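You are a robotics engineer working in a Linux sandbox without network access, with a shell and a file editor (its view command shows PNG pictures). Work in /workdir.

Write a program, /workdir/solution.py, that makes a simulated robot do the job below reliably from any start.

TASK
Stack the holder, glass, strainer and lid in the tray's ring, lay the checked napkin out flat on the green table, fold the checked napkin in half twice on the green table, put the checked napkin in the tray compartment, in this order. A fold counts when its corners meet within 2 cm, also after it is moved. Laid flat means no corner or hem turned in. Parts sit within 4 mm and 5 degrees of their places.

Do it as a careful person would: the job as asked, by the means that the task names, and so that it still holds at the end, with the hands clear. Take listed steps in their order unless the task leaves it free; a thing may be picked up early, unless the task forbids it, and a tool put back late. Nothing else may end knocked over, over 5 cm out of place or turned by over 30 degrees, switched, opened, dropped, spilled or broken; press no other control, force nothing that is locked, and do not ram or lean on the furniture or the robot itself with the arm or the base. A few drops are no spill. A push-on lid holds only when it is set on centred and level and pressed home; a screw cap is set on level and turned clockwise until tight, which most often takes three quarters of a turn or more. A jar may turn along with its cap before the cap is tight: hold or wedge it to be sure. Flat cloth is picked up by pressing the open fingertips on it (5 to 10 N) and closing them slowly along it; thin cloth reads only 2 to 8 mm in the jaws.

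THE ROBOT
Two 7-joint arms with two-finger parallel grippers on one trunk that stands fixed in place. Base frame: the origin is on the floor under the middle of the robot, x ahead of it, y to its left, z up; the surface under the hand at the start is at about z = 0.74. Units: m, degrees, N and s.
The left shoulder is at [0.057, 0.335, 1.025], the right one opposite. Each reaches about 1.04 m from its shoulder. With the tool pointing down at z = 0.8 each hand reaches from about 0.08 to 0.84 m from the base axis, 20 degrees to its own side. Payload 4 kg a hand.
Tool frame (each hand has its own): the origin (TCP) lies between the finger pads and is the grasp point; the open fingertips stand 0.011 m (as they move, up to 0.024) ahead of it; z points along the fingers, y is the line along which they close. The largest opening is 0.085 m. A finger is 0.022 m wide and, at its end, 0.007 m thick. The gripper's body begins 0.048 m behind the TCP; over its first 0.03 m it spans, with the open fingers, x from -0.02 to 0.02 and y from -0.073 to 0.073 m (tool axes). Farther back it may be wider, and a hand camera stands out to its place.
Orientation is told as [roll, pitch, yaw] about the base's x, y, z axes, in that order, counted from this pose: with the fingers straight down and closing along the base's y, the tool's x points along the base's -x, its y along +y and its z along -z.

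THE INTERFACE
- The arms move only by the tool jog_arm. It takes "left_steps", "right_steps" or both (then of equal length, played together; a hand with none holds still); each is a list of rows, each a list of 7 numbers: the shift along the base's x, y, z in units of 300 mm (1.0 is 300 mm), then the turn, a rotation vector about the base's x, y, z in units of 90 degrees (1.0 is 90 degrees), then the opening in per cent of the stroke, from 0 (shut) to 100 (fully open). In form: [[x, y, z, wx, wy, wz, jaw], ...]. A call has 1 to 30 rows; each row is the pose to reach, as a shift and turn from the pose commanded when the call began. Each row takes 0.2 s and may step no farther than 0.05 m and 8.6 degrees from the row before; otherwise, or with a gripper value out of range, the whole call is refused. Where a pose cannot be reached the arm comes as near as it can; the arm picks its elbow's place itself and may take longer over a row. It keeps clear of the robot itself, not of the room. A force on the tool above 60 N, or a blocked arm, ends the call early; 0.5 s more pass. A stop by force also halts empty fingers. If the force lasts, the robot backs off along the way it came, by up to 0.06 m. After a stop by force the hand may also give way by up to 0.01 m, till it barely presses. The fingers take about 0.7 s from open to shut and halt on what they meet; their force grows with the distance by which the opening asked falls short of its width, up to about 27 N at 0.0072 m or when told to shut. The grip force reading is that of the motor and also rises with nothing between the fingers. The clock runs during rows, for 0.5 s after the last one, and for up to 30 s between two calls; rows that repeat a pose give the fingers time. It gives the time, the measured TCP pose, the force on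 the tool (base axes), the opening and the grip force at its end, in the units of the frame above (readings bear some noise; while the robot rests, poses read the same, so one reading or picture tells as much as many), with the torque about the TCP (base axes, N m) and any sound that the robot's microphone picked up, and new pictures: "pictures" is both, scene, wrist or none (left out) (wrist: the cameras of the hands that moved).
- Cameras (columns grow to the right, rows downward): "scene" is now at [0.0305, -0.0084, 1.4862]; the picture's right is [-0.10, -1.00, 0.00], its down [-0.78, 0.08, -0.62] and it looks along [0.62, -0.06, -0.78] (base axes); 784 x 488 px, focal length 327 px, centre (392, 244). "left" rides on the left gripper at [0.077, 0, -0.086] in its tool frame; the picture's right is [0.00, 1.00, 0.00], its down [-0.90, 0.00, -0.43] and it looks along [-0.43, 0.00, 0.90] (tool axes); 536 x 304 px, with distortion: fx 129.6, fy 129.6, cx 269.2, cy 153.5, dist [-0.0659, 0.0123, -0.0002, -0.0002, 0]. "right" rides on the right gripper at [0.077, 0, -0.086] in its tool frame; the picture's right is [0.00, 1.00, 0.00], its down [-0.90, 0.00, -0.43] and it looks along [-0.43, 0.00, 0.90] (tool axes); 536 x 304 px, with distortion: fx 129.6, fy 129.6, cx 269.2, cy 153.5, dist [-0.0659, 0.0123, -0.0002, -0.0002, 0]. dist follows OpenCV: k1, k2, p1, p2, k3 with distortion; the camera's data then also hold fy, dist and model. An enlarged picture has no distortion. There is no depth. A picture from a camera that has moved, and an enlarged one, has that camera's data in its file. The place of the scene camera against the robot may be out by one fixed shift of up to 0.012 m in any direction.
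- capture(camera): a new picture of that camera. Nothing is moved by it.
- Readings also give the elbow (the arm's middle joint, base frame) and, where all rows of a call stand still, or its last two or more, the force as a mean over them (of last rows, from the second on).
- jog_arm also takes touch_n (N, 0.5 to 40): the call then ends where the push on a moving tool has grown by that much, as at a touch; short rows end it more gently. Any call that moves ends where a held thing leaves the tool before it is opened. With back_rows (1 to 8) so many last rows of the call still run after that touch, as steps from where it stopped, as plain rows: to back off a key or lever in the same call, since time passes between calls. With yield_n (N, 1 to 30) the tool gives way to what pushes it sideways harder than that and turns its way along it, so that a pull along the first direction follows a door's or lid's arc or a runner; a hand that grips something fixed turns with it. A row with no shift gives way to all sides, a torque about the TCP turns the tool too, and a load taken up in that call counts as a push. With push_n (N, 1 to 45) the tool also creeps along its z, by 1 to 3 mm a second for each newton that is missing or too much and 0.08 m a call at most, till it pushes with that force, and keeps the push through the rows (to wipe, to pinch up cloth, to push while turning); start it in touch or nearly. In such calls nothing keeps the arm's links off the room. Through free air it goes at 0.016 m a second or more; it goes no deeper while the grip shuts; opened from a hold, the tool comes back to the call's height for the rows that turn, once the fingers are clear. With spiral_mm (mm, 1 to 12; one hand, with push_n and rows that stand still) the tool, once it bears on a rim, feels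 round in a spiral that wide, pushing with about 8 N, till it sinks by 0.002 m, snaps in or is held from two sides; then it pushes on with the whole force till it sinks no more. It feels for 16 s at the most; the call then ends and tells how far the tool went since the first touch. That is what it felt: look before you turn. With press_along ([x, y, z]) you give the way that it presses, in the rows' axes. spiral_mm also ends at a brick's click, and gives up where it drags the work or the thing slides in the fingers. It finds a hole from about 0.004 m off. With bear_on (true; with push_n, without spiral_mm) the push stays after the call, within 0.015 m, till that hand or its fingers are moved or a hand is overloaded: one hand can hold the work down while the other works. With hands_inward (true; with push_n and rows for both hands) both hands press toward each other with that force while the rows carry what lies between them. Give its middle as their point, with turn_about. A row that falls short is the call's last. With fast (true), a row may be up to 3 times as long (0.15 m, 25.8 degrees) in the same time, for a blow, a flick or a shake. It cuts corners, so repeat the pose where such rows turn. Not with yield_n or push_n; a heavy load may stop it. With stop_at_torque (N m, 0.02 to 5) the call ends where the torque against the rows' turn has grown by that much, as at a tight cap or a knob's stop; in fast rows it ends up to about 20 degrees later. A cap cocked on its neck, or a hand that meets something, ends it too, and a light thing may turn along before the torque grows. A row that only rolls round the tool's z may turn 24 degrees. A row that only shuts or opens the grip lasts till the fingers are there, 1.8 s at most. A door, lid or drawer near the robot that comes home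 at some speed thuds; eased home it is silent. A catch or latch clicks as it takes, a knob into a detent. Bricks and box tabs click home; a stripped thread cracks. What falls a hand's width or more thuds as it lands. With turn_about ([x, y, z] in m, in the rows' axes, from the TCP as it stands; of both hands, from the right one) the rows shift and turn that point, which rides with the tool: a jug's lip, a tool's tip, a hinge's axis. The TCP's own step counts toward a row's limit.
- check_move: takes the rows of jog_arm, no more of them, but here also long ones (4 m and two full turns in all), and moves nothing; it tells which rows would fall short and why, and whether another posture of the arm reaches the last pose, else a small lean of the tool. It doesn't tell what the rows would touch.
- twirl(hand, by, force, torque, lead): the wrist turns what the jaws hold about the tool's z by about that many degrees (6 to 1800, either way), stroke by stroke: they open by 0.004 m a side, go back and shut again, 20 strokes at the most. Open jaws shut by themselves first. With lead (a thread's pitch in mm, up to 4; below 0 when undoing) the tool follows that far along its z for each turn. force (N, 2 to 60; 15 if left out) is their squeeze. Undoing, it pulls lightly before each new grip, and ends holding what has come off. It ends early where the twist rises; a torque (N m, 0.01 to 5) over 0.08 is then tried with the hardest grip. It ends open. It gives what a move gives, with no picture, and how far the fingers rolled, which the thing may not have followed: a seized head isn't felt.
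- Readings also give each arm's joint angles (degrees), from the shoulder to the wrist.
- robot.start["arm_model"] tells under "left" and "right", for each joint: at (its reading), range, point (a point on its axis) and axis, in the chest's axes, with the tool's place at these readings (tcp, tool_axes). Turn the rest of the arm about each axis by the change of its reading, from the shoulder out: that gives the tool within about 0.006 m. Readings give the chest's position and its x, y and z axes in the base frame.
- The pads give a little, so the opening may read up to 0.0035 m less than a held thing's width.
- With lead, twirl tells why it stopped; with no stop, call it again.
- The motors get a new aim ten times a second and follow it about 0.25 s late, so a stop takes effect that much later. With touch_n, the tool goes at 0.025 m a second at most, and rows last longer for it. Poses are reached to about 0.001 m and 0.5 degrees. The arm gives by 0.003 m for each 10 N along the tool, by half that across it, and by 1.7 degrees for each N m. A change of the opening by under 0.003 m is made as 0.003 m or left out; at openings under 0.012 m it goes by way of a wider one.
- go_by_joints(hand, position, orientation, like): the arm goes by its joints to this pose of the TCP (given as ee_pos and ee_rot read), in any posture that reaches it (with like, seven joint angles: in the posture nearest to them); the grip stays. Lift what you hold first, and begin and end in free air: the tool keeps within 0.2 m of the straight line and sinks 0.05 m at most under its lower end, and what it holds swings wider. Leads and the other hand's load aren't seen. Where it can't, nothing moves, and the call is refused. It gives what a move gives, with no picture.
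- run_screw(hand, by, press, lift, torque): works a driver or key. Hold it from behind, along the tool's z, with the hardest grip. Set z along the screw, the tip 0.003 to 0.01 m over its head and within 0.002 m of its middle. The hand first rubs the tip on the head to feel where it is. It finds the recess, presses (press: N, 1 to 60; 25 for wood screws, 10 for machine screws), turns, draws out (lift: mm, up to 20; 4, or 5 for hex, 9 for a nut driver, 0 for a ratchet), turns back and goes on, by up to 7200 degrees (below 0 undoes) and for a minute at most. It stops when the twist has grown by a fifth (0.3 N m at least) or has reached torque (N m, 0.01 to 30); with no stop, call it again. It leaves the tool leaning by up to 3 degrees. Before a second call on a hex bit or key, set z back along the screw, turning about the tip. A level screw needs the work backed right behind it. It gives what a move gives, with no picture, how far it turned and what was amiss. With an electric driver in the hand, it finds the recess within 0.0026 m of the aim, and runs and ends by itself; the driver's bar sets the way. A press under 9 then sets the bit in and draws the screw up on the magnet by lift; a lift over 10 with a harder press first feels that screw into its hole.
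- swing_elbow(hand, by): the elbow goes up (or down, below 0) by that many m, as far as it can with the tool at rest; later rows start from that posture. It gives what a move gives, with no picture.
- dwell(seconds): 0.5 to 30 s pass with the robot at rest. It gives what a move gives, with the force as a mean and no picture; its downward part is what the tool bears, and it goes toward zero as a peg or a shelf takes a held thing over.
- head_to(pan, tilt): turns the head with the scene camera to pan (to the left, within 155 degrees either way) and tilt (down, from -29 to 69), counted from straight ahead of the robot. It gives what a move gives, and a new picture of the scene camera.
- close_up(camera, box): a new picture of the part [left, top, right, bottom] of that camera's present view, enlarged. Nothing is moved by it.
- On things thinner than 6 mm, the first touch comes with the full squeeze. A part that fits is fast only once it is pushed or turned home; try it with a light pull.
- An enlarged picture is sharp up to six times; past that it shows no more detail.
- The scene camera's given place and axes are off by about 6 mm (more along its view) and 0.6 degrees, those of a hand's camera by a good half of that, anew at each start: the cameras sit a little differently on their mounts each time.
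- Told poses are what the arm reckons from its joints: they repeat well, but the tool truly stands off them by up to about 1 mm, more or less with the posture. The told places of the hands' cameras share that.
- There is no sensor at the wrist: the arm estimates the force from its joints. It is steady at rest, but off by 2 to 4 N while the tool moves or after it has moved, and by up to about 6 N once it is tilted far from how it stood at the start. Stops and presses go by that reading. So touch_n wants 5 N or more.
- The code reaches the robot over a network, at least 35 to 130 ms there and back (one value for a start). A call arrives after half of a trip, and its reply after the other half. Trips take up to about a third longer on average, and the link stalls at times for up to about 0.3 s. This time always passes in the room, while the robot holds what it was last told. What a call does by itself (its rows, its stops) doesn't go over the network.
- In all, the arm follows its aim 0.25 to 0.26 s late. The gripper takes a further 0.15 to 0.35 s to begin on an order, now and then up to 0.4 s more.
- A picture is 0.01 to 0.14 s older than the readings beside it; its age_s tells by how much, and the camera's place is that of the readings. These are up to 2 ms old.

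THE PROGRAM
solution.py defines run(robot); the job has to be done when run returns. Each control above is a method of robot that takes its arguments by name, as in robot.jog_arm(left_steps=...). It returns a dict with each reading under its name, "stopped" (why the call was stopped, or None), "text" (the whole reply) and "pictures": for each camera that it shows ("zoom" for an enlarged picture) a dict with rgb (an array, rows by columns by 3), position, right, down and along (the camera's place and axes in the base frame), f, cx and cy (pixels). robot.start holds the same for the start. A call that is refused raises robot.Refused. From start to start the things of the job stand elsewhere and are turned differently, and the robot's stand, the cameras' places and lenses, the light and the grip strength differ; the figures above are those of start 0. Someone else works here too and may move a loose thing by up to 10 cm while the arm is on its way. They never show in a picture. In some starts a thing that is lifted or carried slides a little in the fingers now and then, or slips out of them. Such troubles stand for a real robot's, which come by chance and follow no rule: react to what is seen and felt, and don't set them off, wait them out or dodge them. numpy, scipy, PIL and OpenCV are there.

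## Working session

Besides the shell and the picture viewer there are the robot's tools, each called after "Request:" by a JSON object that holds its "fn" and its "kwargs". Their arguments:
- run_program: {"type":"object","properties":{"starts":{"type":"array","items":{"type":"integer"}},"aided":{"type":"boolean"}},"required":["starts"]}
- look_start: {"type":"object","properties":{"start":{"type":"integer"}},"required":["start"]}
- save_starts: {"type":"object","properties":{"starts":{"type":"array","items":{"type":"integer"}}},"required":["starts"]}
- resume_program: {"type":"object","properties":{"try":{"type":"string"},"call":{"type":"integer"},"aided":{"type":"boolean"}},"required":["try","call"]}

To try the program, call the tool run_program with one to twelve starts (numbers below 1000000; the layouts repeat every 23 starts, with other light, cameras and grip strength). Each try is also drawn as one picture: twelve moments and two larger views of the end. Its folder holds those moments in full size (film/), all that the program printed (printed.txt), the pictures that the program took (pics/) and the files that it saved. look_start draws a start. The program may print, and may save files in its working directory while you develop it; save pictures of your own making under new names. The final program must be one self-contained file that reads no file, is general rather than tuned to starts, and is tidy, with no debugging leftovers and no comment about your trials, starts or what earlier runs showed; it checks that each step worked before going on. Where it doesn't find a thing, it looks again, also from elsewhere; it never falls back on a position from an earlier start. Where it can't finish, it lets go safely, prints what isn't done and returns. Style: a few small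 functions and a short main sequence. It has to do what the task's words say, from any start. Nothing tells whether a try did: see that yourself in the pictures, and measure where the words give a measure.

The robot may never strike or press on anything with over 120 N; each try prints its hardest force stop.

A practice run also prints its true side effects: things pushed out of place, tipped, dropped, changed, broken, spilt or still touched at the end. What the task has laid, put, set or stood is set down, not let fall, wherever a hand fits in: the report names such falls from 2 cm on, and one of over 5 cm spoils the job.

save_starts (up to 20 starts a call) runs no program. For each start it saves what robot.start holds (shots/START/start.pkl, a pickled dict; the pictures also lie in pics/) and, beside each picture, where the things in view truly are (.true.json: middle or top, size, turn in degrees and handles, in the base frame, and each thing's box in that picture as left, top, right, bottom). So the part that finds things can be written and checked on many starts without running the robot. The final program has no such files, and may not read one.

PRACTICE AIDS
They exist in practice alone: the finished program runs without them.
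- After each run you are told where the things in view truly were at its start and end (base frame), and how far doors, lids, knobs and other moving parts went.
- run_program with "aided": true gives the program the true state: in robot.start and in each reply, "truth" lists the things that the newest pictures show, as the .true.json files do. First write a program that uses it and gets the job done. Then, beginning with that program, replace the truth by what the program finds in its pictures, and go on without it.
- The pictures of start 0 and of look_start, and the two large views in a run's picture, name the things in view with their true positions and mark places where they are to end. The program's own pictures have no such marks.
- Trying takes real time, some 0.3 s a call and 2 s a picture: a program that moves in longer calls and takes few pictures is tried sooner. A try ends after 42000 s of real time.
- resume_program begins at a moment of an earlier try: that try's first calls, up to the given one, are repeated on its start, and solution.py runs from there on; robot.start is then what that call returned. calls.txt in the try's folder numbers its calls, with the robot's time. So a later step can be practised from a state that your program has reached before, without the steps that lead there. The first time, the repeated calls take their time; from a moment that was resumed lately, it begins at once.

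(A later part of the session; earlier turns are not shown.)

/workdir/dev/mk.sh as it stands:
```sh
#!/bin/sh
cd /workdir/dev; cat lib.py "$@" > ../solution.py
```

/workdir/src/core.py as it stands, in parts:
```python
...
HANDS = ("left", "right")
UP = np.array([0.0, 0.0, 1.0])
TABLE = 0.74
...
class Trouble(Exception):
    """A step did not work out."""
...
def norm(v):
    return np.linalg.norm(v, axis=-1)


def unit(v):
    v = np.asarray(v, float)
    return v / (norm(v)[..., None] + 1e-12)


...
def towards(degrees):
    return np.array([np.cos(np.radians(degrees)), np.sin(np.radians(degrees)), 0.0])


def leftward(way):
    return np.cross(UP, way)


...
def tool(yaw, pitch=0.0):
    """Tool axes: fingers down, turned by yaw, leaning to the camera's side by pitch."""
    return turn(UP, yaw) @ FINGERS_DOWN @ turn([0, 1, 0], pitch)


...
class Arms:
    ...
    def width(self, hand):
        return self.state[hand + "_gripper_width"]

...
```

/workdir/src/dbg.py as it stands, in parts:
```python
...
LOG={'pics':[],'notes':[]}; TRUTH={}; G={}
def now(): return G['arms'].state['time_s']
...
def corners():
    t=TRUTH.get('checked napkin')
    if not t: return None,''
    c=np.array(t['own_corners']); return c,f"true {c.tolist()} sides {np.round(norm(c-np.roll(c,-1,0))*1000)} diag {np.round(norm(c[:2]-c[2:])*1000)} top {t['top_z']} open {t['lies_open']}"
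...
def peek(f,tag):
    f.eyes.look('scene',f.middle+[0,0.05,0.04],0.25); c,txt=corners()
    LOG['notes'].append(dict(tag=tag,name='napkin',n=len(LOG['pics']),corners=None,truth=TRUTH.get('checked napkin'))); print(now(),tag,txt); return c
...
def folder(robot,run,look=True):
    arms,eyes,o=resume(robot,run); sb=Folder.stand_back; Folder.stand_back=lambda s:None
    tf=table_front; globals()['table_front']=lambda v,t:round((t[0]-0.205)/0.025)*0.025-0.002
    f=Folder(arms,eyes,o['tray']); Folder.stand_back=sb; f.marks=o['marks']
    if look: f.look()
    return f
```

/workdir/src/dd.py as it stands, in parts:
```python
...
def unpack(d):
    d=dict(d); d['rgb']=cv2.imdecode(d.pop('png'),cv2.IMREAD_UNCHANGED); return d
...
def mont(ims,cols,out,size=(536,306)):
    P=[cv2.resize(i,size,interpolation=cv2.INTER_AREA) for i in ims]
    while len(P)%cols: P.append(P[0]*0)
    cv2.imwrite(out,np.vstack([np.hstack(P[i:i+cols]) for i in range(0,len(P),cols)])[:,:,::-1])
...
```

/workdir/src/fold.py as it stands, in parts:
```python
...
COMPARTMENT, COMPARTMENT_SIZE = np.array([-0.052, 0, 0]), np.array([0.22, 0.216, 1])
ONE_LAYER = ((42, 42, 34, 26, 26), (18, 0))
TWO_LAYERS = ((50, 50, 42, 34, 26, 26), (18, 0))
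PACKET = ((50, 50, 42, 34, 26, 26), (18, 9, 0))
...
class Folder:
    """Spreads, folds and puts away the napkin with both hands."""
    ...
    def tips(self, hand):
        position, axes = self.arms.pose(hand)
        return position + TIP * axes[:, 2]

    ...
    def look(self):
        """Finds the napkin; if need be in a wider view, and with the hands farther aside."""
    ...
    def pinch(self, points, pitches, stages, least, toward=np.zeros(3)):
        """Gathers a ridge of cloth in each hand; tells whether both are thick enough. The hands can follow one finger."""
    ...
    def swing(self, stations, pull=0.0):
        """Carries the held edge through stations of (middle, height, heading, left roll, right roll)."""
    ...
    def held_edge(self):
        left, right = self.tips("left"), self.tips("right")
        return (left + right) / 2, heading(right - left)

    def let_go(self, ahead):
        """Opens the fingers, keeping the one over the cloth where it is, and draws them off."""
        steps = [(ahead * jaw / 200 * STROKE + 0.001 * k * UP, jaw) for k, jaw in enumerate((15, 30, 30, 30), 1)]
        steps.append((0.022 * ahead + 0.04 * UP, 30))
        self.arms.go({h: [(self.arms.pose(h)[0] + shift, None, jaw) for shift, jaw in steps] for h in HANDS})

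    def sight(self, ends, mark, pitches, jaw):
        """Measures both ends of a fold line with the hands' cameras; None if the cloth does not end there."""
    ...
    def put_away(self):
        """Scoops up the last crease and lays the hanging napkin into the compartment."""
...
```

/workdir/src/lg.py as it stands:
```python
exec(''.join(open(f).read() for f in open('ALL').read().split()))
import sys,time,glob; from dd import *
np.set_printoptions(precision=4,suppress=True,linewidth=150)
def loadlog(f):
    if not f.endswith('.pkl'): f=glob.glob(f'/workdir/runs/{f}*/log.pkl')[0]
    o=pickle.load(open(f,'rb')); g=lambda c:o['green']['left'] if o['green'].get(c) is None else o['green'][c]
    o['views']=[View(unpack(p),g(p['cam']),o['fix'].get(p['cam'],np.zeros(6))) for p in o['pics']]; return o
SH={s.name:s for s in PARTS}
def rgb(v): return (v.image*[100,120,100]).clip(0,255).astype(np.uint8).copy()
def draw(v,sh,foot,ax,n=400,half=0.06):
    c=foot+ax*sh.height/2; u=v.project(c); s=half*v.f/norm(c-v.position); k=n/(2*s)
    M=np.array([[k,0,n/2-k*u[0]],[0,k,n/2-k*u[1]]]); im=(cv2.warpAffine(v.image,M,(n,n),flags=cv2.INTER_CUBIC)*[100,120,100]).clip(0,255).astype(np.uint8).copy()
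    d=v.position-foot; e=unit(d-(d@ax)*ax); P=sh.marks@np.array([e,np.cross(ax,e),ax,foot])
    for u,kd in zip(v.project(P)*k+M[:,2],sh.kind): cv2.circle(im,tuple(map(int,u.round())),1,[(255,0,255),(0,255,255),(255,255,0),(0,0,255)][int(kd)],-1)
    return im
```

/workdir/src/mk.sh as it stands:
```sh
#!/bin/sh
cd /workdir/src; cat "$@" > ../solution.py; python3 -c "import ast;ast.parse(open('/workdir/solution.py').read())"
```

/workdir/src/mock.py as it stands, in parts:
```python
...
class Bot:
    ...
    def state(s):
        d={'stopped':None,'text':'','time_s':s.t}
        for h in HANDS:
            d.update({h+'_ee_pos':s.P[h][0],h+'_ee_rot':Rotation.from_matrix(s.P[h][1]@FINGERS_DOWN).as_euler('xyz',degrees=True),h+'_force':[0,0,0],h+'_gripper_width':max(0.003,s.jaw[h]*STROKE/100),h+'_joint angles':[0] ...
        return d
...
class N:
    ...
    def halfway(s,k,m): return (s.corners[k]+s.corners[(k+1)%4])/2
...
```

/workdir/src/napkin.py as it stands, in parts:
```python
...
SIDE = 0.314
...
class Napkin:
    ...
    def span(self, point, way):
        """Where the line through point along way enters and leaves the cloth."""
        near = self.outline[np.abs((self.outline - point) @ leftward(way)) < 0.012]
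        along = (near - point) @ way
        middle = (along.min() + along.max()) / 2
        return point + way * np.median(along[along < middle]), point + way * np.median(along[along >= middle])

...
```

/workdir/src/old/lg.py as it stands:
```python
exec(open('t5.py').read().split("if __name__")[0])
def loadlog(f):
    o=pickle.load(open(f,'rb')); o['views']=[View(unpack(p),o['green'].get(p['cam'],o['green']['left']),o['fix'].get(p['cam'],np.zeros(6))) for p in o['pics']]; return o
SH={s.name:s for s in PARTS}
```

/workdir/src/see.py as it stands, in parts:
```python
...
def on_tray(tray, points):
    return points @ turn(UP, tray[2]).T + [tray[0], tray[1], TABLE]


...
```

```bash
cd /workdir/src; cat > xv.py <<'EOF'
def variant():
    import glob
    done=''.join(open(p).read() for p in glob.glob('/workdir/runs/0[3-9]*/printed.txt')+glob.glob('/workdir/runs/1*/printed.txt'))
    for k,v in V.items():
        if f'VARIANT {k} ' not in done: print('VARIANT',k,v); return v
    raise Trouble('no variant left')
def rel(tag):
    c,_=corners(); d=lambda a,b:np.round((c[a]-c[b])*1000).astype(int).tolist()
    print(f'>> {tag}: c3-c0 {d(3,0)} c2-c1 {d(2,1)} c1-c0 {d(1,0)} c2-c0 {d(2,0)} max {round(max(norm(a-b) for a in c for b in c)*1000)}')
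def fold1(f,bias=(0.0015,0.0015),insets=(0.009,0.018),pitches=(12,15),pull=0.003,rolls=(-25,-25),stages=ONE_LAYER,low=0.012,tail=0):
    mark=f.marks[0]; left,right=f.napkin.halfway(3,-mark),f.napkin.halfway(1,mark)
    ends=f.sight(f.napkin.span(left,unit(right-left)),mark,pitches,stages[0][0]); way=unit(ends[1]-ends[0]); far=leftward(way)
    ok=f.pinch((ends[0]+insets[0]*way-bias[0]*far,ends[1]-insets[1]*way-bias[1]*far),pitches,stages,0.0008)
    middle,way=f.held_edge(); f.swing([(middle,h,way,0,0) for h in (0.03,0.175)],pull=pull); rel('hang1')
    middle,way=f.held_edge(); end,ahead=np.array([f.front+0.03+SIDE/2,min(f.left-0.09,-0.13),TABLE]),towards(90); e=end-tail*ahead
    f.swing([((middle+e-0.19*ahead)/2,0.175,way/2,-20,-5),(e-0.19*ahead,0.175,0,-35,-10),(e-0.155*ahead,0.14,0,-35,-12),(e-0.08*ahead,0.08,0,-30,-20),(e,low,0,*rolls)]+[(end,low,0,*rolls)]*(tail>0))
    peek(f,'laid'); rel('laid1')
    f.let_go(ahead); f.look(); rel('FOLD1')
def stagger(f):
    n,mark=f.napkin,f.marks[1]; f.sight(n.span(n.halfway(1,mark),-leftward(unit(n.corners[3]-n.corners[0]))),mark,(14,-12),50)
def fold2(f,insets=(-0.002,0.0035),pitches=(14,-12),stages=TWO_LAYERS,bias=(0,0),pull=0.003,roll=25,regrip=False):
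    n,mark=f.napkin,f.marks[1]; ends=f.sight(n.span(n.halfway(1,mark),-leftward(unit(n.corners[3]-n.corners[0]))),mark,pitches,stages[0][0]); way=unit(ends[1]-ends[0]); far=leftward(way)
    f.pinch((ends[0]+insets[0]*way+bias[0]*far,ends[1]-insets[1]*way+bias[1]*far),pitches,stages,0.0008); rel('pinched2')
    middle,way=f.held_edge(); f.swing([(middle,h,way,0,0) for h in (0.03,0.175)],pull=pull); rel('hang2')
    end,ahead=np.array([max(0.485,f.front+0.08),f.held_edge()[0][1],TABLE]),towards(180)
    f.swing([(end-back*ahead,h,-90,r,r) for back,h,r in ((0.19,0.175,0),(0.155,0.14,5),(0.08,0.08,15),(0,0.014,roll))])
    f.let_go(ahead); f.look(); rel('FOLD2')
EOF
cat > x9.py <<'EOF'
V={'a1':dict(bias=(0.005,0.006)),'a2':dict(bias=(0.005,0.006),insets=(0.005,0.006),pitches=(14,-12))}
def dev(robot):
    v=variant(); f=folder(robot,'035'); fold1(f,**v); stagger(f)
EOF
./mk.sh $(cat ALL) dbg.py xv.py x9.py
```

```text
(no output)
```

Request:
{"fn": "resume_program", "kwargs": {"try": "035_start70", "call": 61, "aided": true}}

```text
start 70: the program ran to its end; ended at 112 s after 32 calls; force stops 0; side effects: none; picture: runs/038_start70/film.png
truly, at the start (base frame, m): glass holder middle [0.712, 0.372, 0.774], turned 6.0 degrees; tea glass middle [0.578, 0.415, 0.795], turned -13.0 degrees; tea strainer middle [0.47, 0.384, 0.783], turned -90.0 degrees; strainer lid middle [0.389, 0.403, 0.766], turned 74.0 degrees; checked napkin middle [0.562, -0.107, 0.751], its own corners [[0.485, 0.031, 0.741], [0.366, -0.135, 0.741], [0.649, -0.214, 0.741], [0.757, -0.072, 0.741]], 57% lying open; green table top [0.665, 0.11, 0.74], turned -90.0 degrees; tray compartment top [0.478, 0.195, 0.746], turned -90.0 degrees; narrow board middle [0.525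, 0.384, 0.746], turned -90.0 degrees; tea tray middle [0.53, 0.195, 0.75], turned -90.0 degrees
truly, at the end (base frame, m): glass holder middle [0.712, 0.372, 0.774], turned 6.0 degrees; tea glass middle [0.578, 0.415, 0.795], turned -13.0 degrees; tea strainer middle [0.47, 0.384, 0.783], turned -90.0 degrees; strainer lid middle [0.389, 0.403, 0.766], turned 74.0 degrees; checked napkin middle [0.495, -0.197, 0.743], its own corners [[0.333, -0.252, 0.741], [0.65, -0.25, 0.742], [0.651, -0.288, 0.742], [0.332, -0.272, 0.741]], 55% lying open; green table top [0.665, 0.11, 0.74], turned -90.0 degrees; tray compartment top [0.478, 0.195, 0.746], turned -90.0 degrees; tea tray middle [0.53, 0.195, 0.75], turned -90.0 degrees
VARIANT a1 {'bias': (0.005, 0.006)}
front 0.323 left 0.07675925837901225
82.3 look true [[0.364, 0.032, 0.741], [0.355, -0.277, 0.742], [0.672, -0.277, 0.741], [0.677, 0.036, 0.741]] sides [309. 317. 313. 313.] diag [436. 449.] top 0.744 open 0.97
      seen  share 0.980 err [[1, -2], [2, -2], [3, -2], [-2, 0]] checks [10.58, 10.69, 10.72, 10.54] sharp [8.3, 9.8, 9.4, 8.6]
86.0 sight -0.20747370288692094 shift [[-0.0, 0.6], [-2.9, 0.7]] ends [[0.5212, 0.031], [0.5093, -0.2824]]
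91.5 pinch True [(0.003, 4.3, 8.2), (0.0015, 29.9, 9.8)] drift [0.8, 2.2]
91.5 pinched true [[0.394, 0.044, 0.741], [0.368, -0.274, 0.741], [0.662, -0.277, 0.741], [0.657, 0.04, 0.741]] sides [319. 294. 317. 263.] diag [418. 427.] top 0.759 open 0.88
      along [[-123.0, -136.0, 158.0, 139.0], [-125.0, -138.0, 156.0, 138.0]]
93.9 hang true [[0.534, 0.044, 0.794], [0.497, -0.267, 0.778], [0.507, -0.271, 0.746], [0.53, 0.038, 0.767]] sides [314.  34. 311.  28.] diag [320. 307.] top 0.918 open 0.15
>> hang1: c3-c0 [-4, -6, -27] c2-c1 [10, -4, -32] c1-c0 [-37, -311, -16] c2-c0 [-27, -315, -48] max 320
99.2 laid true [[0.33, -0.249, 0.742], [0.646, -0.255, 0.742], [0.647, -0.293, 0.742], [0.328, -0.269, 0.741]] sides [316.  38. 320.  20.] diag [320. 318.] top 0.766 open 0.53
>> laid1: c3-c0 [-2, -20, -1] c2-c1 [1, -38, 0] c1-c0 [316, -6, 0] c2-c0 [317, -44, 0] max 320
106.3 look true [[0.333, -0.252, 0.741], [0.65, -0.25, 0.742], [0.651, -0.288, 0.742], [0.332, -0.272, 0.741]] sides [317.  38. 319.  20.] diag [320. 319.] top 0.767 open 0.55
      seen  share 0.532 err [[18, 127], [3, -2], [3, -2], [-1, 128]] checks [5.09, 10.65, 6.07, 10.31] sharp [5.2, 9.5, 10.4, 4.4]
>> FOLD1: c3-c0 [-1, -20, 0] c2-c1 [1, -38, 0] c1-c0 [317, 2, 1] c2-c0 [318, -36, 1] max 320
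111.3 sight -0.20748524858658512 shift [[-0.4, 3.7], [-0.8, -0.1]] ends [[0.4893, -0.1192], [0.4906, -0.2961]]
      stagger [-10.5 -11.7]
real 294.943523645401
```

Request:
{"fn": "resume_program", "kwargs": {"try": "035_start70", "call": 61, "aided": true}}

```text
start 70: the program ran to its end; ended at 114 s after 32 calls; force stops 0; side effects: none; picture: runs/039_start70/film.png
truly, at the start (base frame, m): glass holder middle [0.712, 0.372, 0.774], turned 6.0 degrees; tea glass middle [0.578, 0.415, 0.795], turned -13.0 degrees; tea strainer middle [0.47, 0.384, 0.783], turned -90.0 degrees; strainer lid middle [0.389, 0.403, 0.766], turned 74.0 degrees; checked napkin middle [0.562, -0.107, 0.751], its own corners [[0.485, 0.031, 0.741], [0.366, -0.135, 0.741], [0.649, -0.214, 0.741], [0.757, -0.072, 0.741]], 57% lying open; green table top [0.665, 0.11, 0.74], turned -90.0 degrees; tray compartment top [0.478, 0.195, 0.746], turned -90.0 degrees; narrow board middle [0.525, 0.384, 0.746], turned -90.0 degrees; tea tray middle [0.53, 0.195, 0.75], turned -90.0 degrees
truly, at the end (base frame, m): glass holder middle [0.712, 0.372, 0.774], turned 6.0 degrees; tea glass middle [0.578, 0.415, 0.795], turned -13.0 degrees; tea strainer middle [0.47, 0.384, 0.783], turned -90.0 degrees; strainer lid middle [0.389, 0.403, 0.766], turned 74.0 degrees; checked napkin middle [0.5, -0.196, 0.742], its own corners [[0.338, -0.264, 0.741], [0.656, -0.275, 0.742], [0.654, -0.272, 0.742], [0.337, -0.261, 0.741]], 51% lying open; green table top [0.665, 0.11, 0.74], turned -90.0 degrees; tray compartment top [0.478, 0.195, 0.746], turned -90.0 degrees; tea tray middle [0.53, 0.195, 0.75], turned -90.0 degrees
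VARIANT a2 {'bias': (0.005, 0.006), 'insets': (0.005, 0.006), 'pitches': (14, -12)}
front 0.323 left 0.07675925837901225
82.3 look true [[0.364, 0.032, 0.741], [0.355, -0.277, 0.742], [0.672, -0.277, 0.741], [0.677, 0.036, 0.741]] sides [309. 317. 313. 313.] diag [436. 449.] top 0.744 open 0.97
      seen  share 0.981 err [[1, -2], [2, -2], [3, -2], [-2, 0]] checks [10.58, 10.68, 10.72, 10.54] sharp [8.3, 9.7, 9.4, 8.6]
85.8 sight -0.20747370288692094 shift [[0.4, 0.6], [-2.7, -0.0]] ends [[0.5216, 0.0308], [0.5096, -0.2831]]
91.4 pinch True [(0.0023, 5.4, 9.0), (0.0015, 30.0, 10.3)] drift [3.0, 1.7]
91.4 pinched true [[0.38, 0.036, 0.741], [0.373, -0.281, 0.741], [0.64, -0.294, 0.741], [0.661, 0.024, 0.741]] sides [317. 267. 319. 281.] diag [420. 419.] top 0.757 open 0.89
      along [[-140.0, -134.0, 134.0, 142.0], [-138.0, -132.0, 135.0, 143.0]]
94.4 hang true [[0.519, 0.027, 0.766], [0.503, -0.284, 0.769], [0.505, -0.282, 0.77], [0.522, 0.03, 0.762]] sides [311.   3. 313.   6.] diag [309. 315.] top 0.919 open 0.08
>> hang1: c3-c0 [3, 3, -4] c2-c1 [2, 2, 1] c1-c0 [-16, -311, 3] c2-c0 [-14, -309, 4] max 315
100.5 laid true [[0.338, -0.271, 0.741], [0.656, -0.279, 0.742], [0.654, -0.277, 0.741], [0.337, -0.268, 0.741]] sides [318.   3. 317.   3.] diag [316. 319.] top 0.762 open 0.49
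>> laid1: c3-c0 [-1, 3, 0] c2-c1 [-2, 2, -1] c1-c0 [318, -8, 1] c2-c0 [316, -6, 0] max 319
108.3 look true [[0.338, -0.264, 0.741], [0.656, -0.275, 0.742], [0.654, -0.272, 0.742], [0.337, -0.261, 0.741]] sides [318.   4. 317.   3.] diag [316. 319.] top 0.755 open 0.51
      seen [[0.352, -0.116], [0.341, -0.266], [0.658, -0.276], [0.666, -0.12]] share 0.494 err  checks [5.14, 10.65, 5.26, 10.7] sharp [7.8, 8.1, 9.2, 10.7]
>> FOLD1: c3-c0 [-1, 3, 0] c2-c1 [-2, 3, 0] c1-c0 [318, -11, 1] c2-c0 [316, -8, 1] max 319
113.3 sight -0.20748524858658512 shift [[1.7, 2.3], [-2.2, -0.4]] ends [[0.5007, -0.1182], [0.4947, -0.2795]]
      stagger [9.6 9.7]
real 317.219687461853
```

```bash
cd /workdir/src; cat dd.py; python3 - <<'EOF'
exec(open('lg.py').read())
ims=[]
for r in ('038','039'):
    o=loadlog(r); print([(i,p['cam'],p['t']) for i,p in enumerate(o['pics'])])
o=loadlog('039'); P=o['pics']
sel=[i for i,p in enumerate(P) if p['t']>91]
ims=[cv2.resize(unpack(P[i])['rgb'],(600,374)) for i in sel]
while len(ims)%3: ims.append(ims[0]*0)
cv2.imwrite('/tmp/a.png',np.vstack([np.hstack(ims[i:i+3]) for i in range(0,len(ims),3)])[...,::-1])
EOF
```

```text
import pickle,cv2,numpy as np,glob
def unpack(d):
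    d=dict(d); d['rgb']=cv2.imdecode(d.pop('png'),cv2.IMREAD_UNCHANGED); return d
def load(path):
    o=pickle.load(open(path,'rb')); o['views']={k:unpack(v) for k,v in o['views'].items()}; o['start']={k:unpack(v) for k,v in o['start'].items()}
    return o
def mont(ims,cols,out,size=(536,306)):
    P=[cv2.resize(i,size,interpolation=cv2.INTER_AREA) for i in ims]
    while len(P)%cols: P.append(P[0]*0)
    cv2.imwrite(out,np.vstack([np.hstack(P[i:i+cols]) for i in range(0,len(P),cols)])[:,:,::-1])
def calibrated(f,ns):
    o=load(f); V=o['views']; g={'scene':ns['table_green'](o['start']['scene']),'left':ns['table_green'](V['full'])}
    vs={'scene':[ns['View'](V['tray'],g['scene'])],'left':[ns['View'](V[k],g['left']) for k in V if k.startswith('cal')]}
    tray,fix=ns['fit_tray'](vs,True)
    W={k:ns['View'](v,g[v['cam']],fix[v['cam']]) for k,v in V.items()}
    return o,tray,W
[(0, 'scene', 82.3), (1, 'scene', 82.3), (2, 'scene', 82.3), (3, 'left', 86.0), (4, 'right', 86.0), (5, 'scene', 87.2), (6, 'left', 91.5), (7, 'right', 91.5), (8, 'scene', 91.5), (9, 'scene', 93.9), (10, 'scene', 99.2), (11, 'scene', 106.3), (12, 'scene', 106.3), (13, 'left', 111.3), (14, 'right', 111.3)]
[(0, 'scene', 82.3), (1, 'scene', 82.3), (2, 'scene', 82.3), (3, 'left', 85.8), (4, 'right', 85.8), (5, 'scene', 87.2), (6, 'left', 91.4), (7, 'right', 91.4), (8, 'scene', 91.4), (9, 'scene', 94.4), (10, 'scene', 100.5), (11, 'scene', 108.3), (12, 'scene', 108.3), (13, 'left', 113.3), (14, 'right', 113.3)]
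```

View /tmp/a.png

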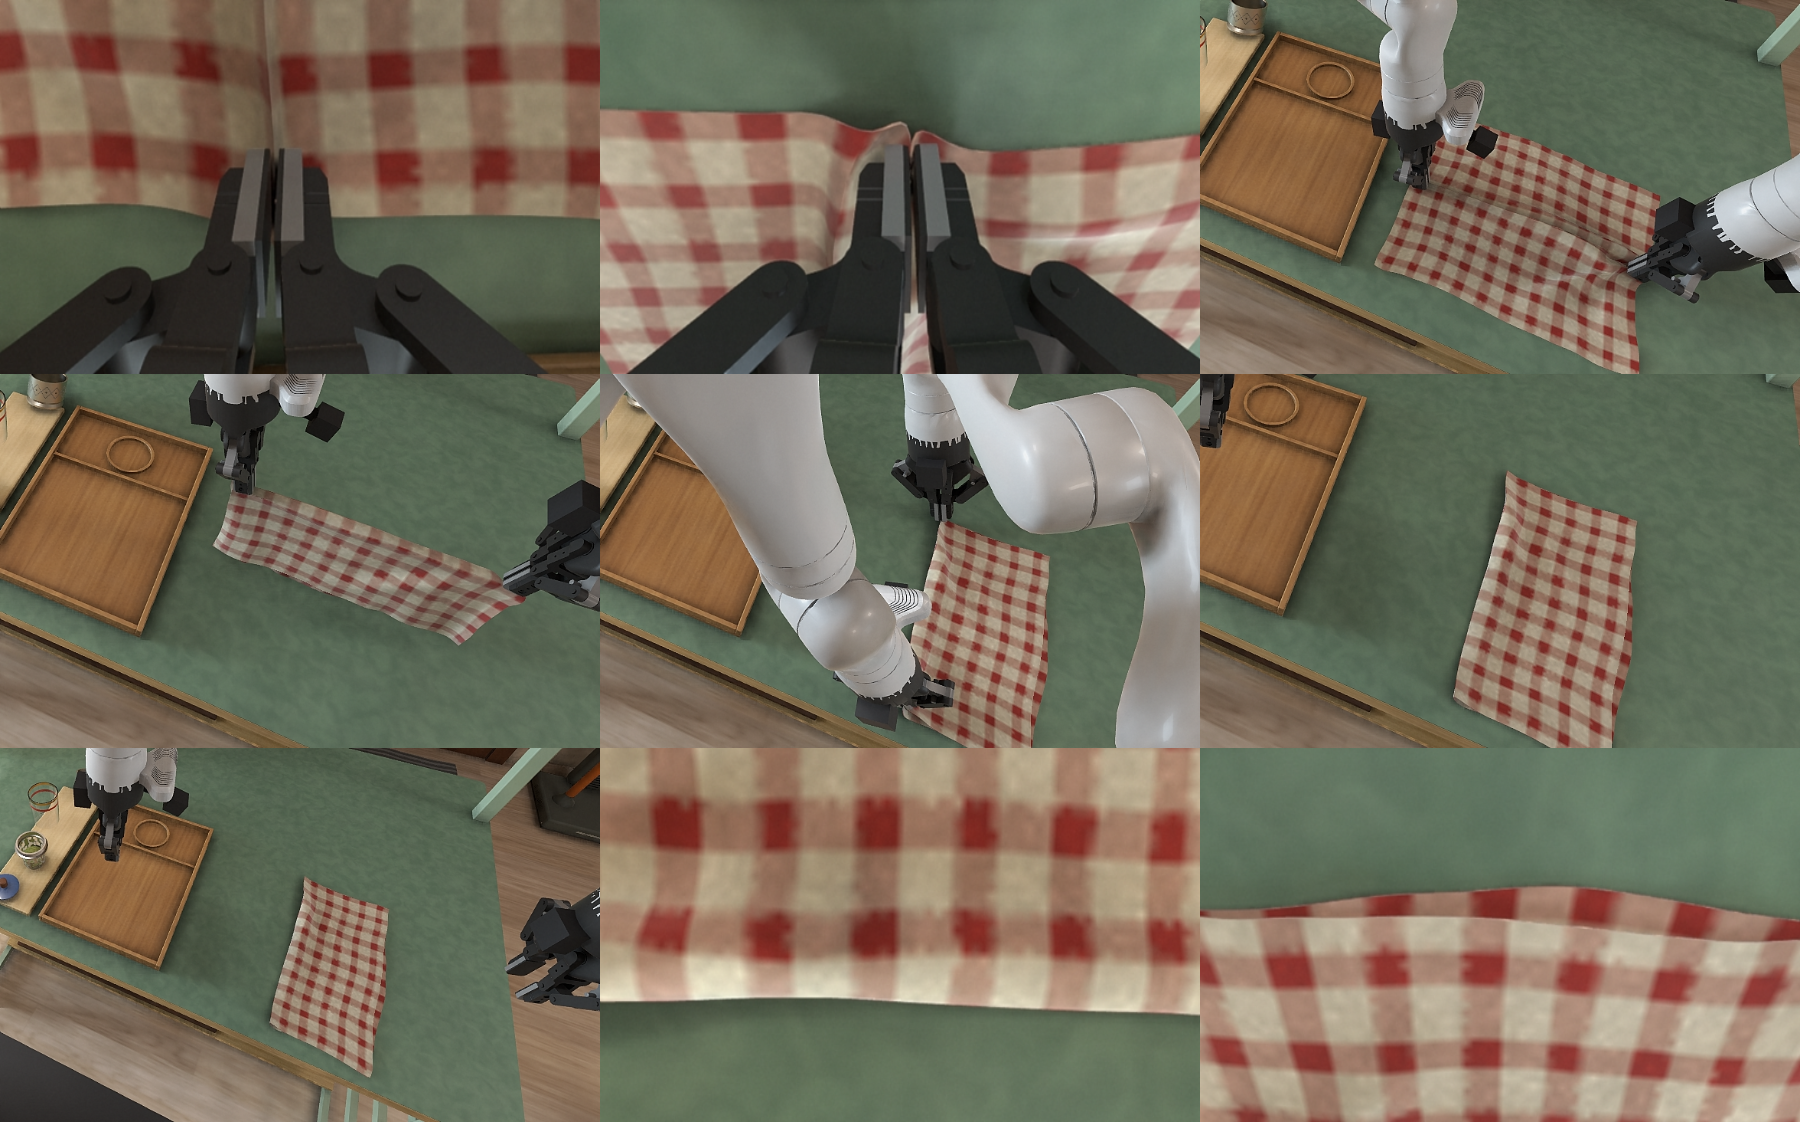

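```bash
cd /workdir/src; tail -14 ../runs/039_start70/calls.txt | cut -c1-110; cat > x9.py <<'EOF'
V={'b1':dict(),'b2':dict(pitches=(14,-24),insets=(-0.002,0.004))}
def dev(robot):
    v=variant(); f=folder(robot,'035'); fold2(f,**v); f.put_away(); rel('END')
EOF
./mk.sh $(cat ALL) dbg.py xv.py x9.py
```

```text
80 91.8 s close_up
81 94.4 s jog_arm
82 94.5 s close_up
83 100.5 s jog_arm
84 100.6 s close_up
85 102.2 s jog_arm
86 104.2 s jog_arm
87 108.3 s jog_arm
88 108.4 s close_up
89 108.6 s close_up
90 111.4 s jog_arm
91 113.3 s jog_arm
92 113.4 s close_up
93 113.5 s close_up
```

Request:
{"fn": "resume_program", "kwargs": {"try": "039_start70", "call": 89, "aided": true}}

```text
start 70: the program ran to its end; ended at 160 s after 41 calls; force stops 0; side effects: none; picture: runs/040_start70/film.png
truly, at the start (base frame, m): glass holder middle [0.712, 0.372, 0.774], turned 6.0 degrees; tea glass middle [0.578, 0.415, 0.795], turned -13.0 degrees; tea strainer middle [0.47, 0.384, 0.783], turned -90.0 degrees; strainer lid middle [0.389, 0.403, 0.766], turned 74.0 degrees; checked napkin middle [0.562, -0.107, 0.751], its own corners [[0.485, 0.031, 0.741], [0.366, -0.135, 0.741], [0.649, -0.214, 0.741], [0.757, -0.072, 0.741]], 57% lying open; green table top [0.665, 0.11, 0.74], turned -90.0 degrees; tray compartment top [0.478, 0.195, 0.746], turned -90.0 degrees; narrow board middle [0.525, 0.384, 0.746], turned -90.0 degrees; tea tray middle [0.53, 0.195, 0.75], turned -90.0 degrees
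truly, at the end (base frame, m): glass holder middle [0.712, 0.372, 0.774], turned 6.0 degrees; tea glass middle [0.578, 0.415, 0.795], turned -13.0 degrees; tea strainer middle [0.47, 0.384, 0.783], turned -90.0 degrees; strainer lid middle [0.389, 0.403, 0.766], turned 74.0 degrees; checked napkin middle [0.476, 0.206, 0.75], its own corners [[0.55, 0.119, 0.747], [0.556, 0.146, 0.751], [0.559, 0.147, 0.75], [0.559, 0.129, 0.747]], 28% lying open; green table top [0.665, 0.11, 0.74], turned -90.0 degrees; tray compartment top [0.477, 0.195, 0.746], turned -90.0 degrees; narrow board middle [0.525, 0.384, 0.746], turned -90.0 degrees; tea tray middle [0.53, 0.195, 0.75], turned -90.0 degrees
VARIANT b1 {}
front 0.323 left 0.07675925837901225
109.7 look true [[0.338, -0.264, 0.741], [0.656, -0.275, 0.742], [0.654, -0.272, 0.742], [0.337, -0.261, 0.741]] sides [318.   4. 317.   3.] diag [316. 319.] top 0.755 open 0.51
      seen [[0.352, -0.116], [0.341, -0.266], [0.658, -0.276], [0.666, -0.12]] share 0.493 err  checks [5.14, 10.65, 5.26, 10.7] sharp [7.9, 8.1, 9.2, 10.7]
115.2 sight -0.20748524858658512 shift [[1.7, 2.3], [-2.2, -0.5]] ends [[0.5007, -0.1181], [0.4947, -0.2796]]
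      stagger [9.7 9.7]
121.5 pinch True [(0.003, 8.1, 9.2), (0.0034, 29.2, 10.5)] drift [1.7, 1.4]
121.5 pinched true [[0.355, -0.267, 0.741], [0.639, -0.274, 0.742], [0.637, -0.271, 0.742], [0.354, -0.264, 0.741]] sides [284.   4. 283.   3.] diag [282. 285.] top 0.763 open 0.46
      along [[-142.0, 142.0, 140.0, -143.0], [-141.0, 143.0, 140.0, -143.0]]
>> pinched2: c3-c0 [-1, 3, 0] c2-c1 [-2, 3, 0] c1-c0 [284, -7, 1] c2-c0 [282, -4, 1] max 285
123.6 hang true [[0.476, -0.272, 0.77], [0.503, -0.273, 0.771], [0.5, -0.262, 0.766], [0.479, -0.271, 0.767]] sides [27. 12. 23.  4.] diag [26. 24.] top 0.927 open 0.06
>> hang2: c3-c0 [3, 1, -3] c2-c1 [-3, 11, -5] c1-c0 [27, -1, 1] c2-c0 [24, 10, -4] max 27
134.8 look true [[0.616, -0.275, 0.741], [0.625, -0.272, 0.744], [0.625, -0.264, 0.744], [0.622, -0.27, 0.741]] sides [10.  8.  7.  8.] diag [15.  5.] top 0.759 open 0.27
      seen [[0.477, -0.12], [0.48, -0.284], [0.629, -0.274], [0.635, -0.114]] share 0.250 err  checks [5.79, 5.1, 5.38, 5.39] sharp [9.8, 9.5, 8.6, 10.2]
>> FOLD2: c3-c0 [6, 5, 0] c2-c1 [0, 8, 0] c1-c0 [9, 3, 3] c2-c0 [9, 11, 3] max 15
145.0 pinch True [(0.0065, 15.8, 9.5), (0.0065, 9.7, 10.4)] drift [19.5, 21.4]
145.0 pinched true [[0.623, -0.276, 0.741], [0.636, -0.266, 0.744], [0.634, -0.263, 0.743], [0.631, -0.27, 0.741]] sides [17.  4.  8. 10.] diag [17.  7.] top 0.763 open 0.24
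      along [[125.0, 138.0, 136.0, 133.0], [123.0, 136.0, 134.0, 131.0]]
159.5 look true [[0.55, 0.119, 0.747], [0.556, 0.146, 0.751], [0.559, 0.147, 0.75], [0.559, 0.129, 0.747]] sides [28.  3. 18. 13.] diag [30. 18.] top 0.768 open 0.28
      seen [[0.402, 0.281], [0.407, 0.122], [0.556, 0.13], [0.542, 0.3]] share 0.258 err  checks [5.65, 5.12, 5.86, 4.76] sharp [7.9, 8.8, 5.1, 6.7]
159.5 == put_away done; real 545
>> END: c3-c0 [9, 10, 0] c2-c1 [3, 1, -1] c1-c0 [6, 27, 4] c2-c0 [9, 28, 3] max 30
real 545.0203006267548
```

Request:
{"fn": "resume_program", "kwargs": {"try": "039_start70", "call": 89, "aided": true}}

```text
start 70: the program ran to its end; ended at 156 s after 41 calls; force stops 0; side effects: none; picture: runs/041_start70/film.png
truly, at the start (base frame, m): glass holder middle [0.712, 0.372, 0.774], turned 6.0 degrees; tea glass middle [0.578, 0.415, 0.795], turned -13.0 degrees; tea strainer middle [0.47, 0.384, 0.783], turned -90.0 degrees; strainer lid middle [0.389, 0.403, 0.766], turned 74.0 degrees; checked napkin middle [0.562, -0.107, 0.751], its own corners [[0.485, 0.031, 0.741], [0.366, -0.135, 0.741], [0.649, -0.214, 0.741], [0.757, -0.072, 0.741]], 57% lying open; green table top [0.665, 0.11, 0.74], turned -90.0 degrees; tray compartment top [0.478, 0.195, 0.746], turned -90.0 degrees; narrow board middle [0.525, 0.384, 0.746], turned -90.0 degrees; tea tray middle [0.53, 0.195, 0.75], turned -90.0 degrees
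truly, at the end (base frame, m): glass holder middle [0.712, 0.372, 0.774], turned 6.0 degrees; tea glass middle [0.578, 0.415, 0.795], turned -13.0 degrees; tea strainer middle [0.47, 0.384, 0.783], turned -90.0 degrees; strainer lid middle [0.389, 0.403, 0.766], turned 74.0 degrees; checked napkin middle [0.472, 0.203, 0.749], its own corners [[0.553, 0.119, 0.747], [0.544, 0.134, 0.75], [0.553, 0.156, 0.751], [0.553, 0.121, 0.748]], 28% lying open; green table top [0.665, 0.11, 0.74], turned -90.0 degrees; tray compartment top [0.477, 0.195, 0.746], turned -90.0 degrees; narrow board middle [0.525, 0.384, 0.746], turned -90.0 degrees; tea tray middle [0.53, 0.195, 0.75], turned -90.0 degrees
VARIANT b2 {'pitches': (14, -24), 'insets': (-0.002, 0.004)}
front 0.323 left 0.07675925837901225
109.7 look true [[0.338, -0.264, 0.741], [0.656, -0.275, 0.742], [0.654, -0.272, 0.742], [0.337, -0.261, 0.741]] sides [318.   4. 317.   3.] diag [316. 319.] top 0.755 open 0.51
      seen [[0.352, -0.116], [0.341, -0.266], [0.658, -0.276], [0.666, -0.12]] share 0.493 err  checks [5.14, 10.65, 5.26, 10.7] sharp [7.9, 8.1, 9.2, 10.7]
114.6 sight -0.20748524858658512 shift [[1.8, 2.6], [-2.2, -0.9]] ends [[0.5008, -0.118], [0.4947, -0.2799]]
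      stagger [9.6 9.8]
121.5 pinch True [(0.0034, 9.7, 8.7), (0.0053, 6.5, 9.4)] drift [1.1, 1.5]
121.5 pinched true [[0.355, -0.267, 0.741], [0.639, -0.276, 0.742], [0.637, -0.273, 0.742], [0.354, -0.264, 0.741]] sides [284.   4. 283.   3.] diag [282. 285.] top 0.763 open 0.46
      along [[-141.0, 143.0, 141.0, -142.0], [-142.0, 143.0, 140.0, -143.0]]
>> pinched2: c3-c0 [-1, 3, 0] c2-c1 [-2, 3, 0] c1-c0 [284, -9, 1] c2-c0 [282, -6, 1] max 285
123.7 hang true [[0.475, -0.276, 0.771], [0.502, -0.276, 0.77], [0.501, -0.261, 0.764], [0.479, -0.269, 0.764]] sides [27. 16. 23. 11.] diag [31. 25.] top 0.925 open 0.06
>> hang2: c3-c0 [4, 7, -7] c2-c1 [-1, 15, -6] c1-c0 [27, 0, -1] c2-c0 [26, 15, -7] max 31
133.6 look true [[0.614, -0.274, 0.741], [0.622, -0.276, 0.741], [0.627, -0.26, 0.744], [0.626, -0.267, 0.741]] sides [ 8. 17.  8. 14.] diag [19. 10.] top 0.771 open 0.26
      seen [[0.476, -0.119], [0.477, -0.283], [0.624, -0.277], [0.649, -0.128]] share 0.253 err  checks [5.56, 4.99, 5.05, 5.9] sharp [9.3, 9.7, 7.8, 12.0]
>> FOLD2: c3-c0 [12, 7, 0] c2-c1 [5, 16, 3] c1-c0 [8, -2, 0] c2-c0 [13, 14, 3] max 19
142.6 pinch True [(0.0042, 18.0, 8.4), (0.0049, 15.6, 10.2)] drift [20.2, 21.3]
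142.6 pinched true [[0.623, -0.274, 0.741], [0.624, -0.272, 0.742], [0.634, -0.256, 0.744], [0.636, -0.266, 0.741]] sides [ 2. 19. 11. 15.] diag [21. 13.] top 0.773 open 0.23
      along [[125.0, 126.0, 136.0, 138.0], [124.0, 125.0, 135.0, 137.0]]
156.0 look true [[0.553, 0.119, 0.747], [0.544, 0.134, 0.75], [0.553, 0.156, 0.751], [0.553, 0.121, 0.748]] sides [18. 24. 35.  2.] diag [37. 16.] top 0.769 open 0.28
      seen [[0.391, 0.276], [0.392, 0.126], [0.55, 0.12], [0.539, 0.301]] share 0.270 err  checks [5.07, 5.49, 6.2, 5.18] sharp [7.3, 6.7, 8.9, 9.8]
156.0 == put_away done; real 507
>> END: c3-c0 [0, 2, 1] c2-c1 [9, 22, 1] c1-c0 [-9, 15, 3] c2-c0 [0, 37, 4] max 37
real 506.53427720069885
```

```bash
cd /workdir/src; ls ../runs/040_start70/film | head -20; python3 - <<'EOF'
exec(open('lg.py').read())
ims=[]
for r in ('040','041'):
    o=loadlog(r); P=o['pics']; print([(i,p['cam'],p['t']) for i,p in enumerate(P)])
    sel=[i for i,p in enumerate(P) if p['t']>130]
    for i in sel:
        im=unpack(P[i])['rgb']; h,w=im.shape[:2]
        if P[i]['cam']=='scene': im=im[h//5:h*4//5,w//5:w*4//5]
        ims.append(im)
mont(ims,3,'/tmp/a.png',(560,350))
EOF
```

```text
00_81s.png
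01_87s.png
02_94s.png
03_100s.png
04_108s.png
05_110s.png
06_124s.png
07_130s.png
08_137s.png
09_145s.png
10_155s.png
11_160s.png
[(0, 'scene', 109.7), (1, 'scene', 109.7), (2, 'scene', 109.7), (3, 'left', 115.2), (4, 'right', 115.2), (5, 'scene', 116.4), (6, 'left', 121.5), (7, 'right', 121.5), (8, 'scene', 121.5), (9, 'scene', 123.6), (10, 'scene', 134.8), (11, 'scene', 139.3), (12, 'left', 145.0), (13, 'right', 145.0), (14, 'scene', 145.0), (15, 'scene', 159.5)]
[(0, 'scene', 109.7), (1, 'scene', 109.7), (2, 'scene', 109.7), (3, 'left', 114.6), (4, 'right', 114.6), (5, 'scene', 116.3), (6, 'left', 121.5), (7, 'right', 121.5), (8, 'scene', 121.5), (9, 'scene', 123.7), (10, 'scene', 133.6), (11, 'scene', 137.7), (12, 'left', 142.6), (13, 'right', 142.6), (14, 'scene', 142.6), (15, 'scene', 156.0)]
```

View /tmp/a.png

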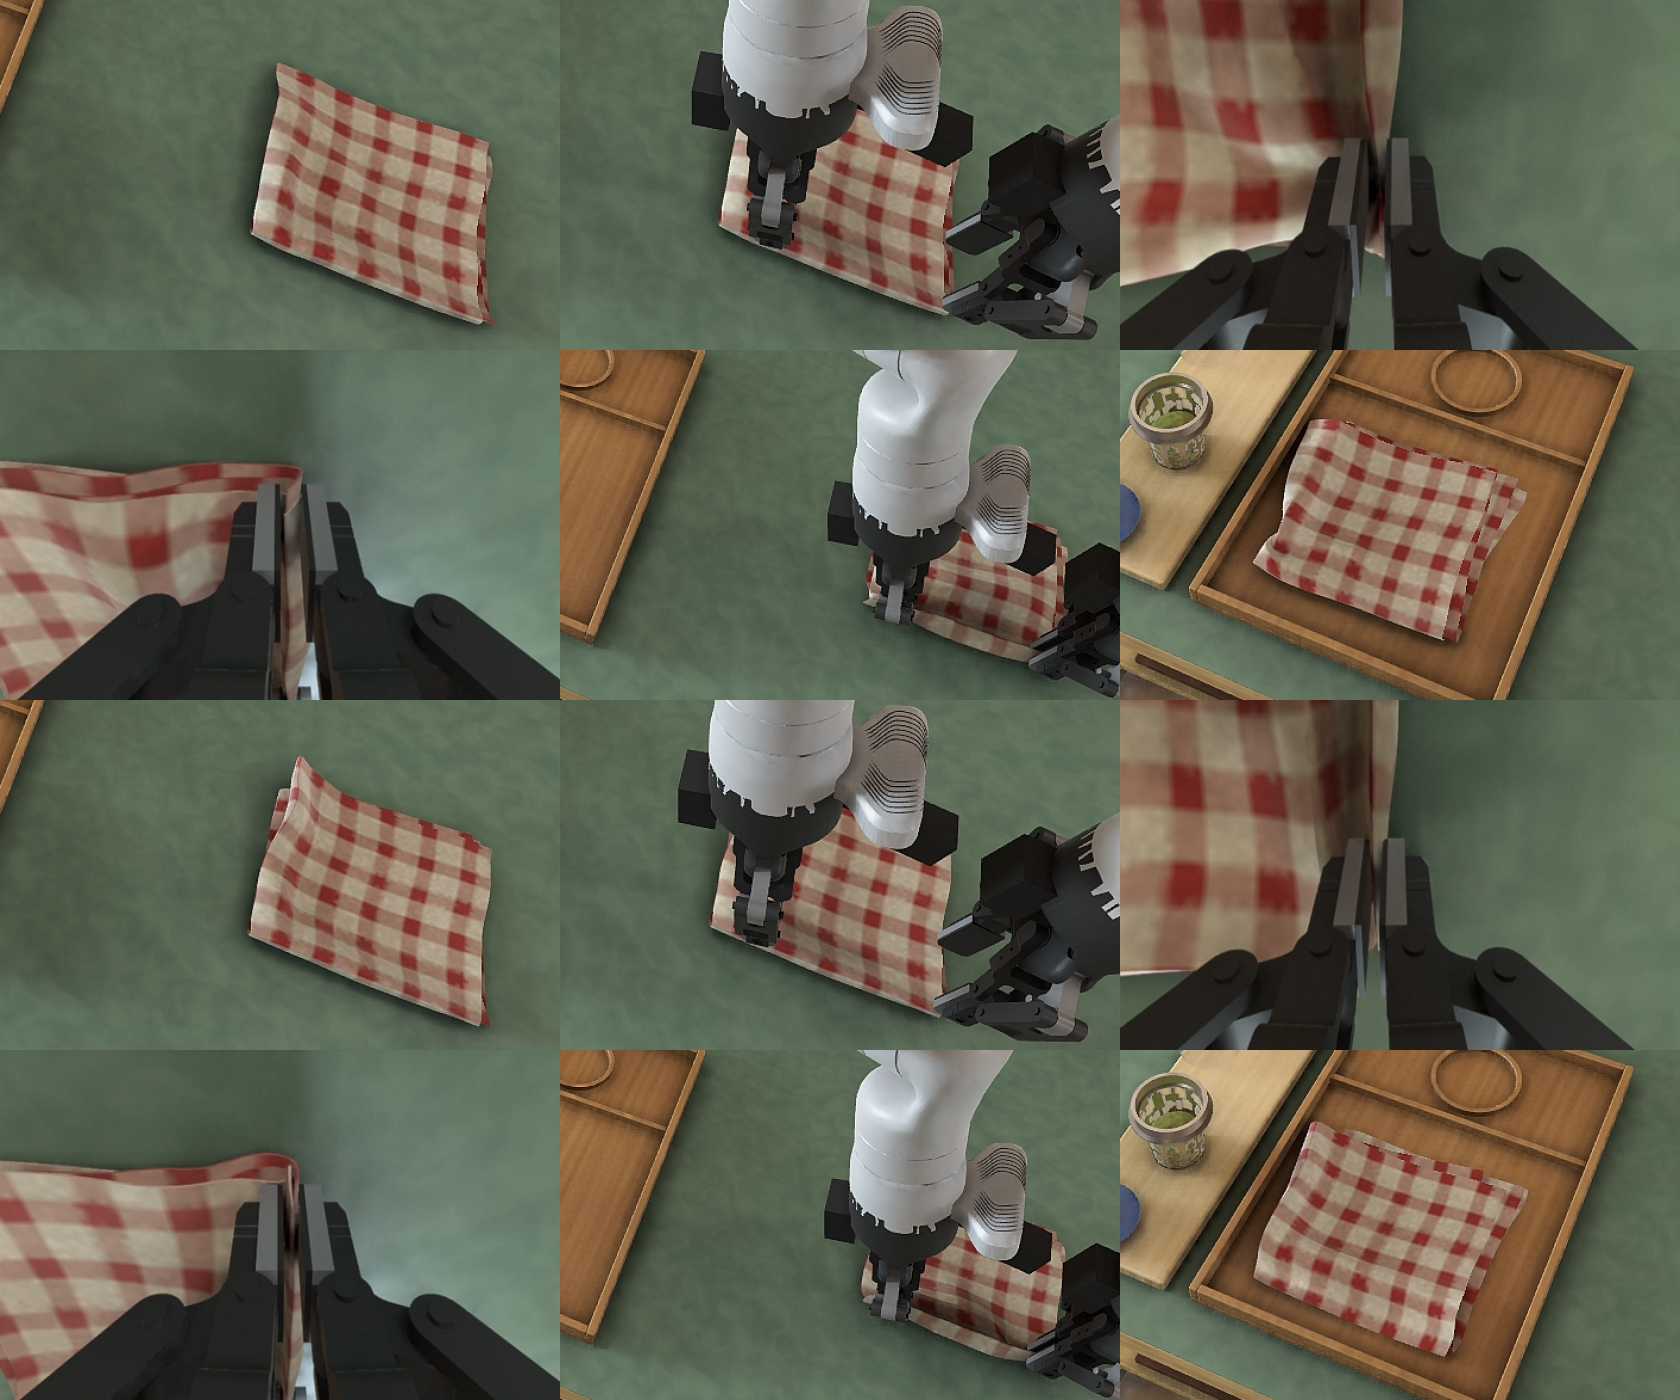

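View /workdir/runs/040_start70/film/10_155s.png

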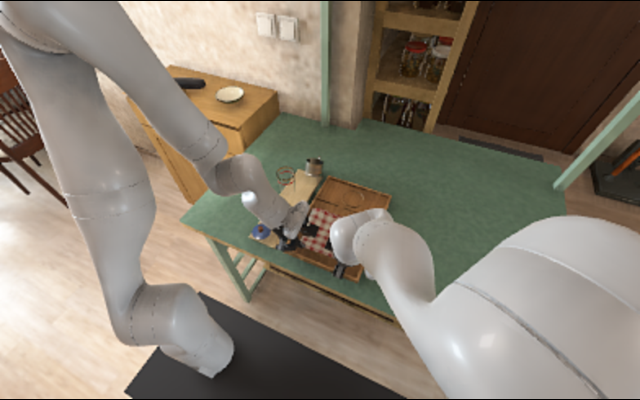

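```bash
cd /workdir/src; tail -24 ../runs/040_start70/calls.txt | tr '\n' ';'; cat >> xv.py <<'EOF'
def at(f,tag):
    f.eyes.look('scene',f.held_edge()[0]-0.03*UP,0.3); c,_=corners(); m=f.tips('right')
    LOG['notes'].append(dict(tag=tag,n=len(LOG['pics'])))
    print(now(),tag,'rel right tip',np.round((c-m)*1000).astype(int).tolist(),'max',round(max(norm(a-b) for a in c for b in c)*1000),'w',[(f.arms.width(h),f.arms.state[h+'_gripper_force'],f.arms.state[h+'_force'][1]) for h in HANDS])
def scoop(f,insets=(0.012,0.008),pitches=(16,-10),stages=PACKET,back=0.025):
    way=unit(f.napkin.corners[1]-f.napkin.corners[0]); inward=leftward(way)
    left,right=f.napkin.span(f.napkin.span(f.napkin.centre,inward)[0]+0.03*inward,way)
    f.pinch((left+insets[0]*way-back*inward,right-insets[1]*way-back*inward),pitches,stages,0.0008,inward); rel('scooped')
def carry(f,stops=True,pull=0.0,st=((0.12,0.2,0),(0.155,0.18,0),(0.14,0.14,5),(0.075,0.085,12),(0,0.02,20))):
    middle,way=f.held_edge(); inward=towards(way+90)
    end,ahead=on_tray(f.tray,COMPARTMENT-[0.06,0,0]),-towards(f.tray[2])
    Folder.swing(f,[(middle,0.03,way,0,0),(middle+0.08*inward,0.2,way,0,0)],pull); at(f,'hang')
    S=[(end-b*ahead,h,f.tray[2]-90,r,r) for b,h,r in st]
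    for part in ([S[:2],S[2:3],S[3:]] if stops else [S]): Folder.swing(f,part); at(f,'st')
    f.let_go(ahead); at(f,'released')
    f.middle=on_tray(f.tray,COMPARTMENT+0.012*UP); f.park['left']=f.middle+[-0.05,0.3,0.22],tool(-255); f.look(); rel('END')
EOF
cat > x9.py <<'EOF'
V={'c1':dict()}
def dev(robot):
    v=variant(); f=folder(robot,'035',False); f.arms.jaw=dict.fromkeys(HANDS,0); f.pitches=(16,-10); at(f,'start'); carry(f,**v)
EOF
./mk.sh $(cat ALL) dbg.py xv.py x9.py
```

```text
107 121.7 s close_up;108 121.8 s close_up;109 123.6 s jog_arm;110 123.7 s close_up;111 128.5 s jog_arm;112 130.1 s jog_arm;113 132.5 s jog_arm;114 134.8 s jog_arm;115 134.9 s close_up;116 137.2 s jog_arm;117 139.3 s jog_arm;118 139.4 s close_up;119 141.2 s jog_arm;120 143.8 s jog_arm;121 145.0 s jog_arm;122 145.1 s close_up;123 145.2 s close_up;124 145.3 s close_up;125 147.3 s jog_arm;126 152.4 s jog_arm;127 154.7 s jog_arm;128 155.9 s jog_arm;129 159.5 s jog_arm;130 159.6 s close_up;
```

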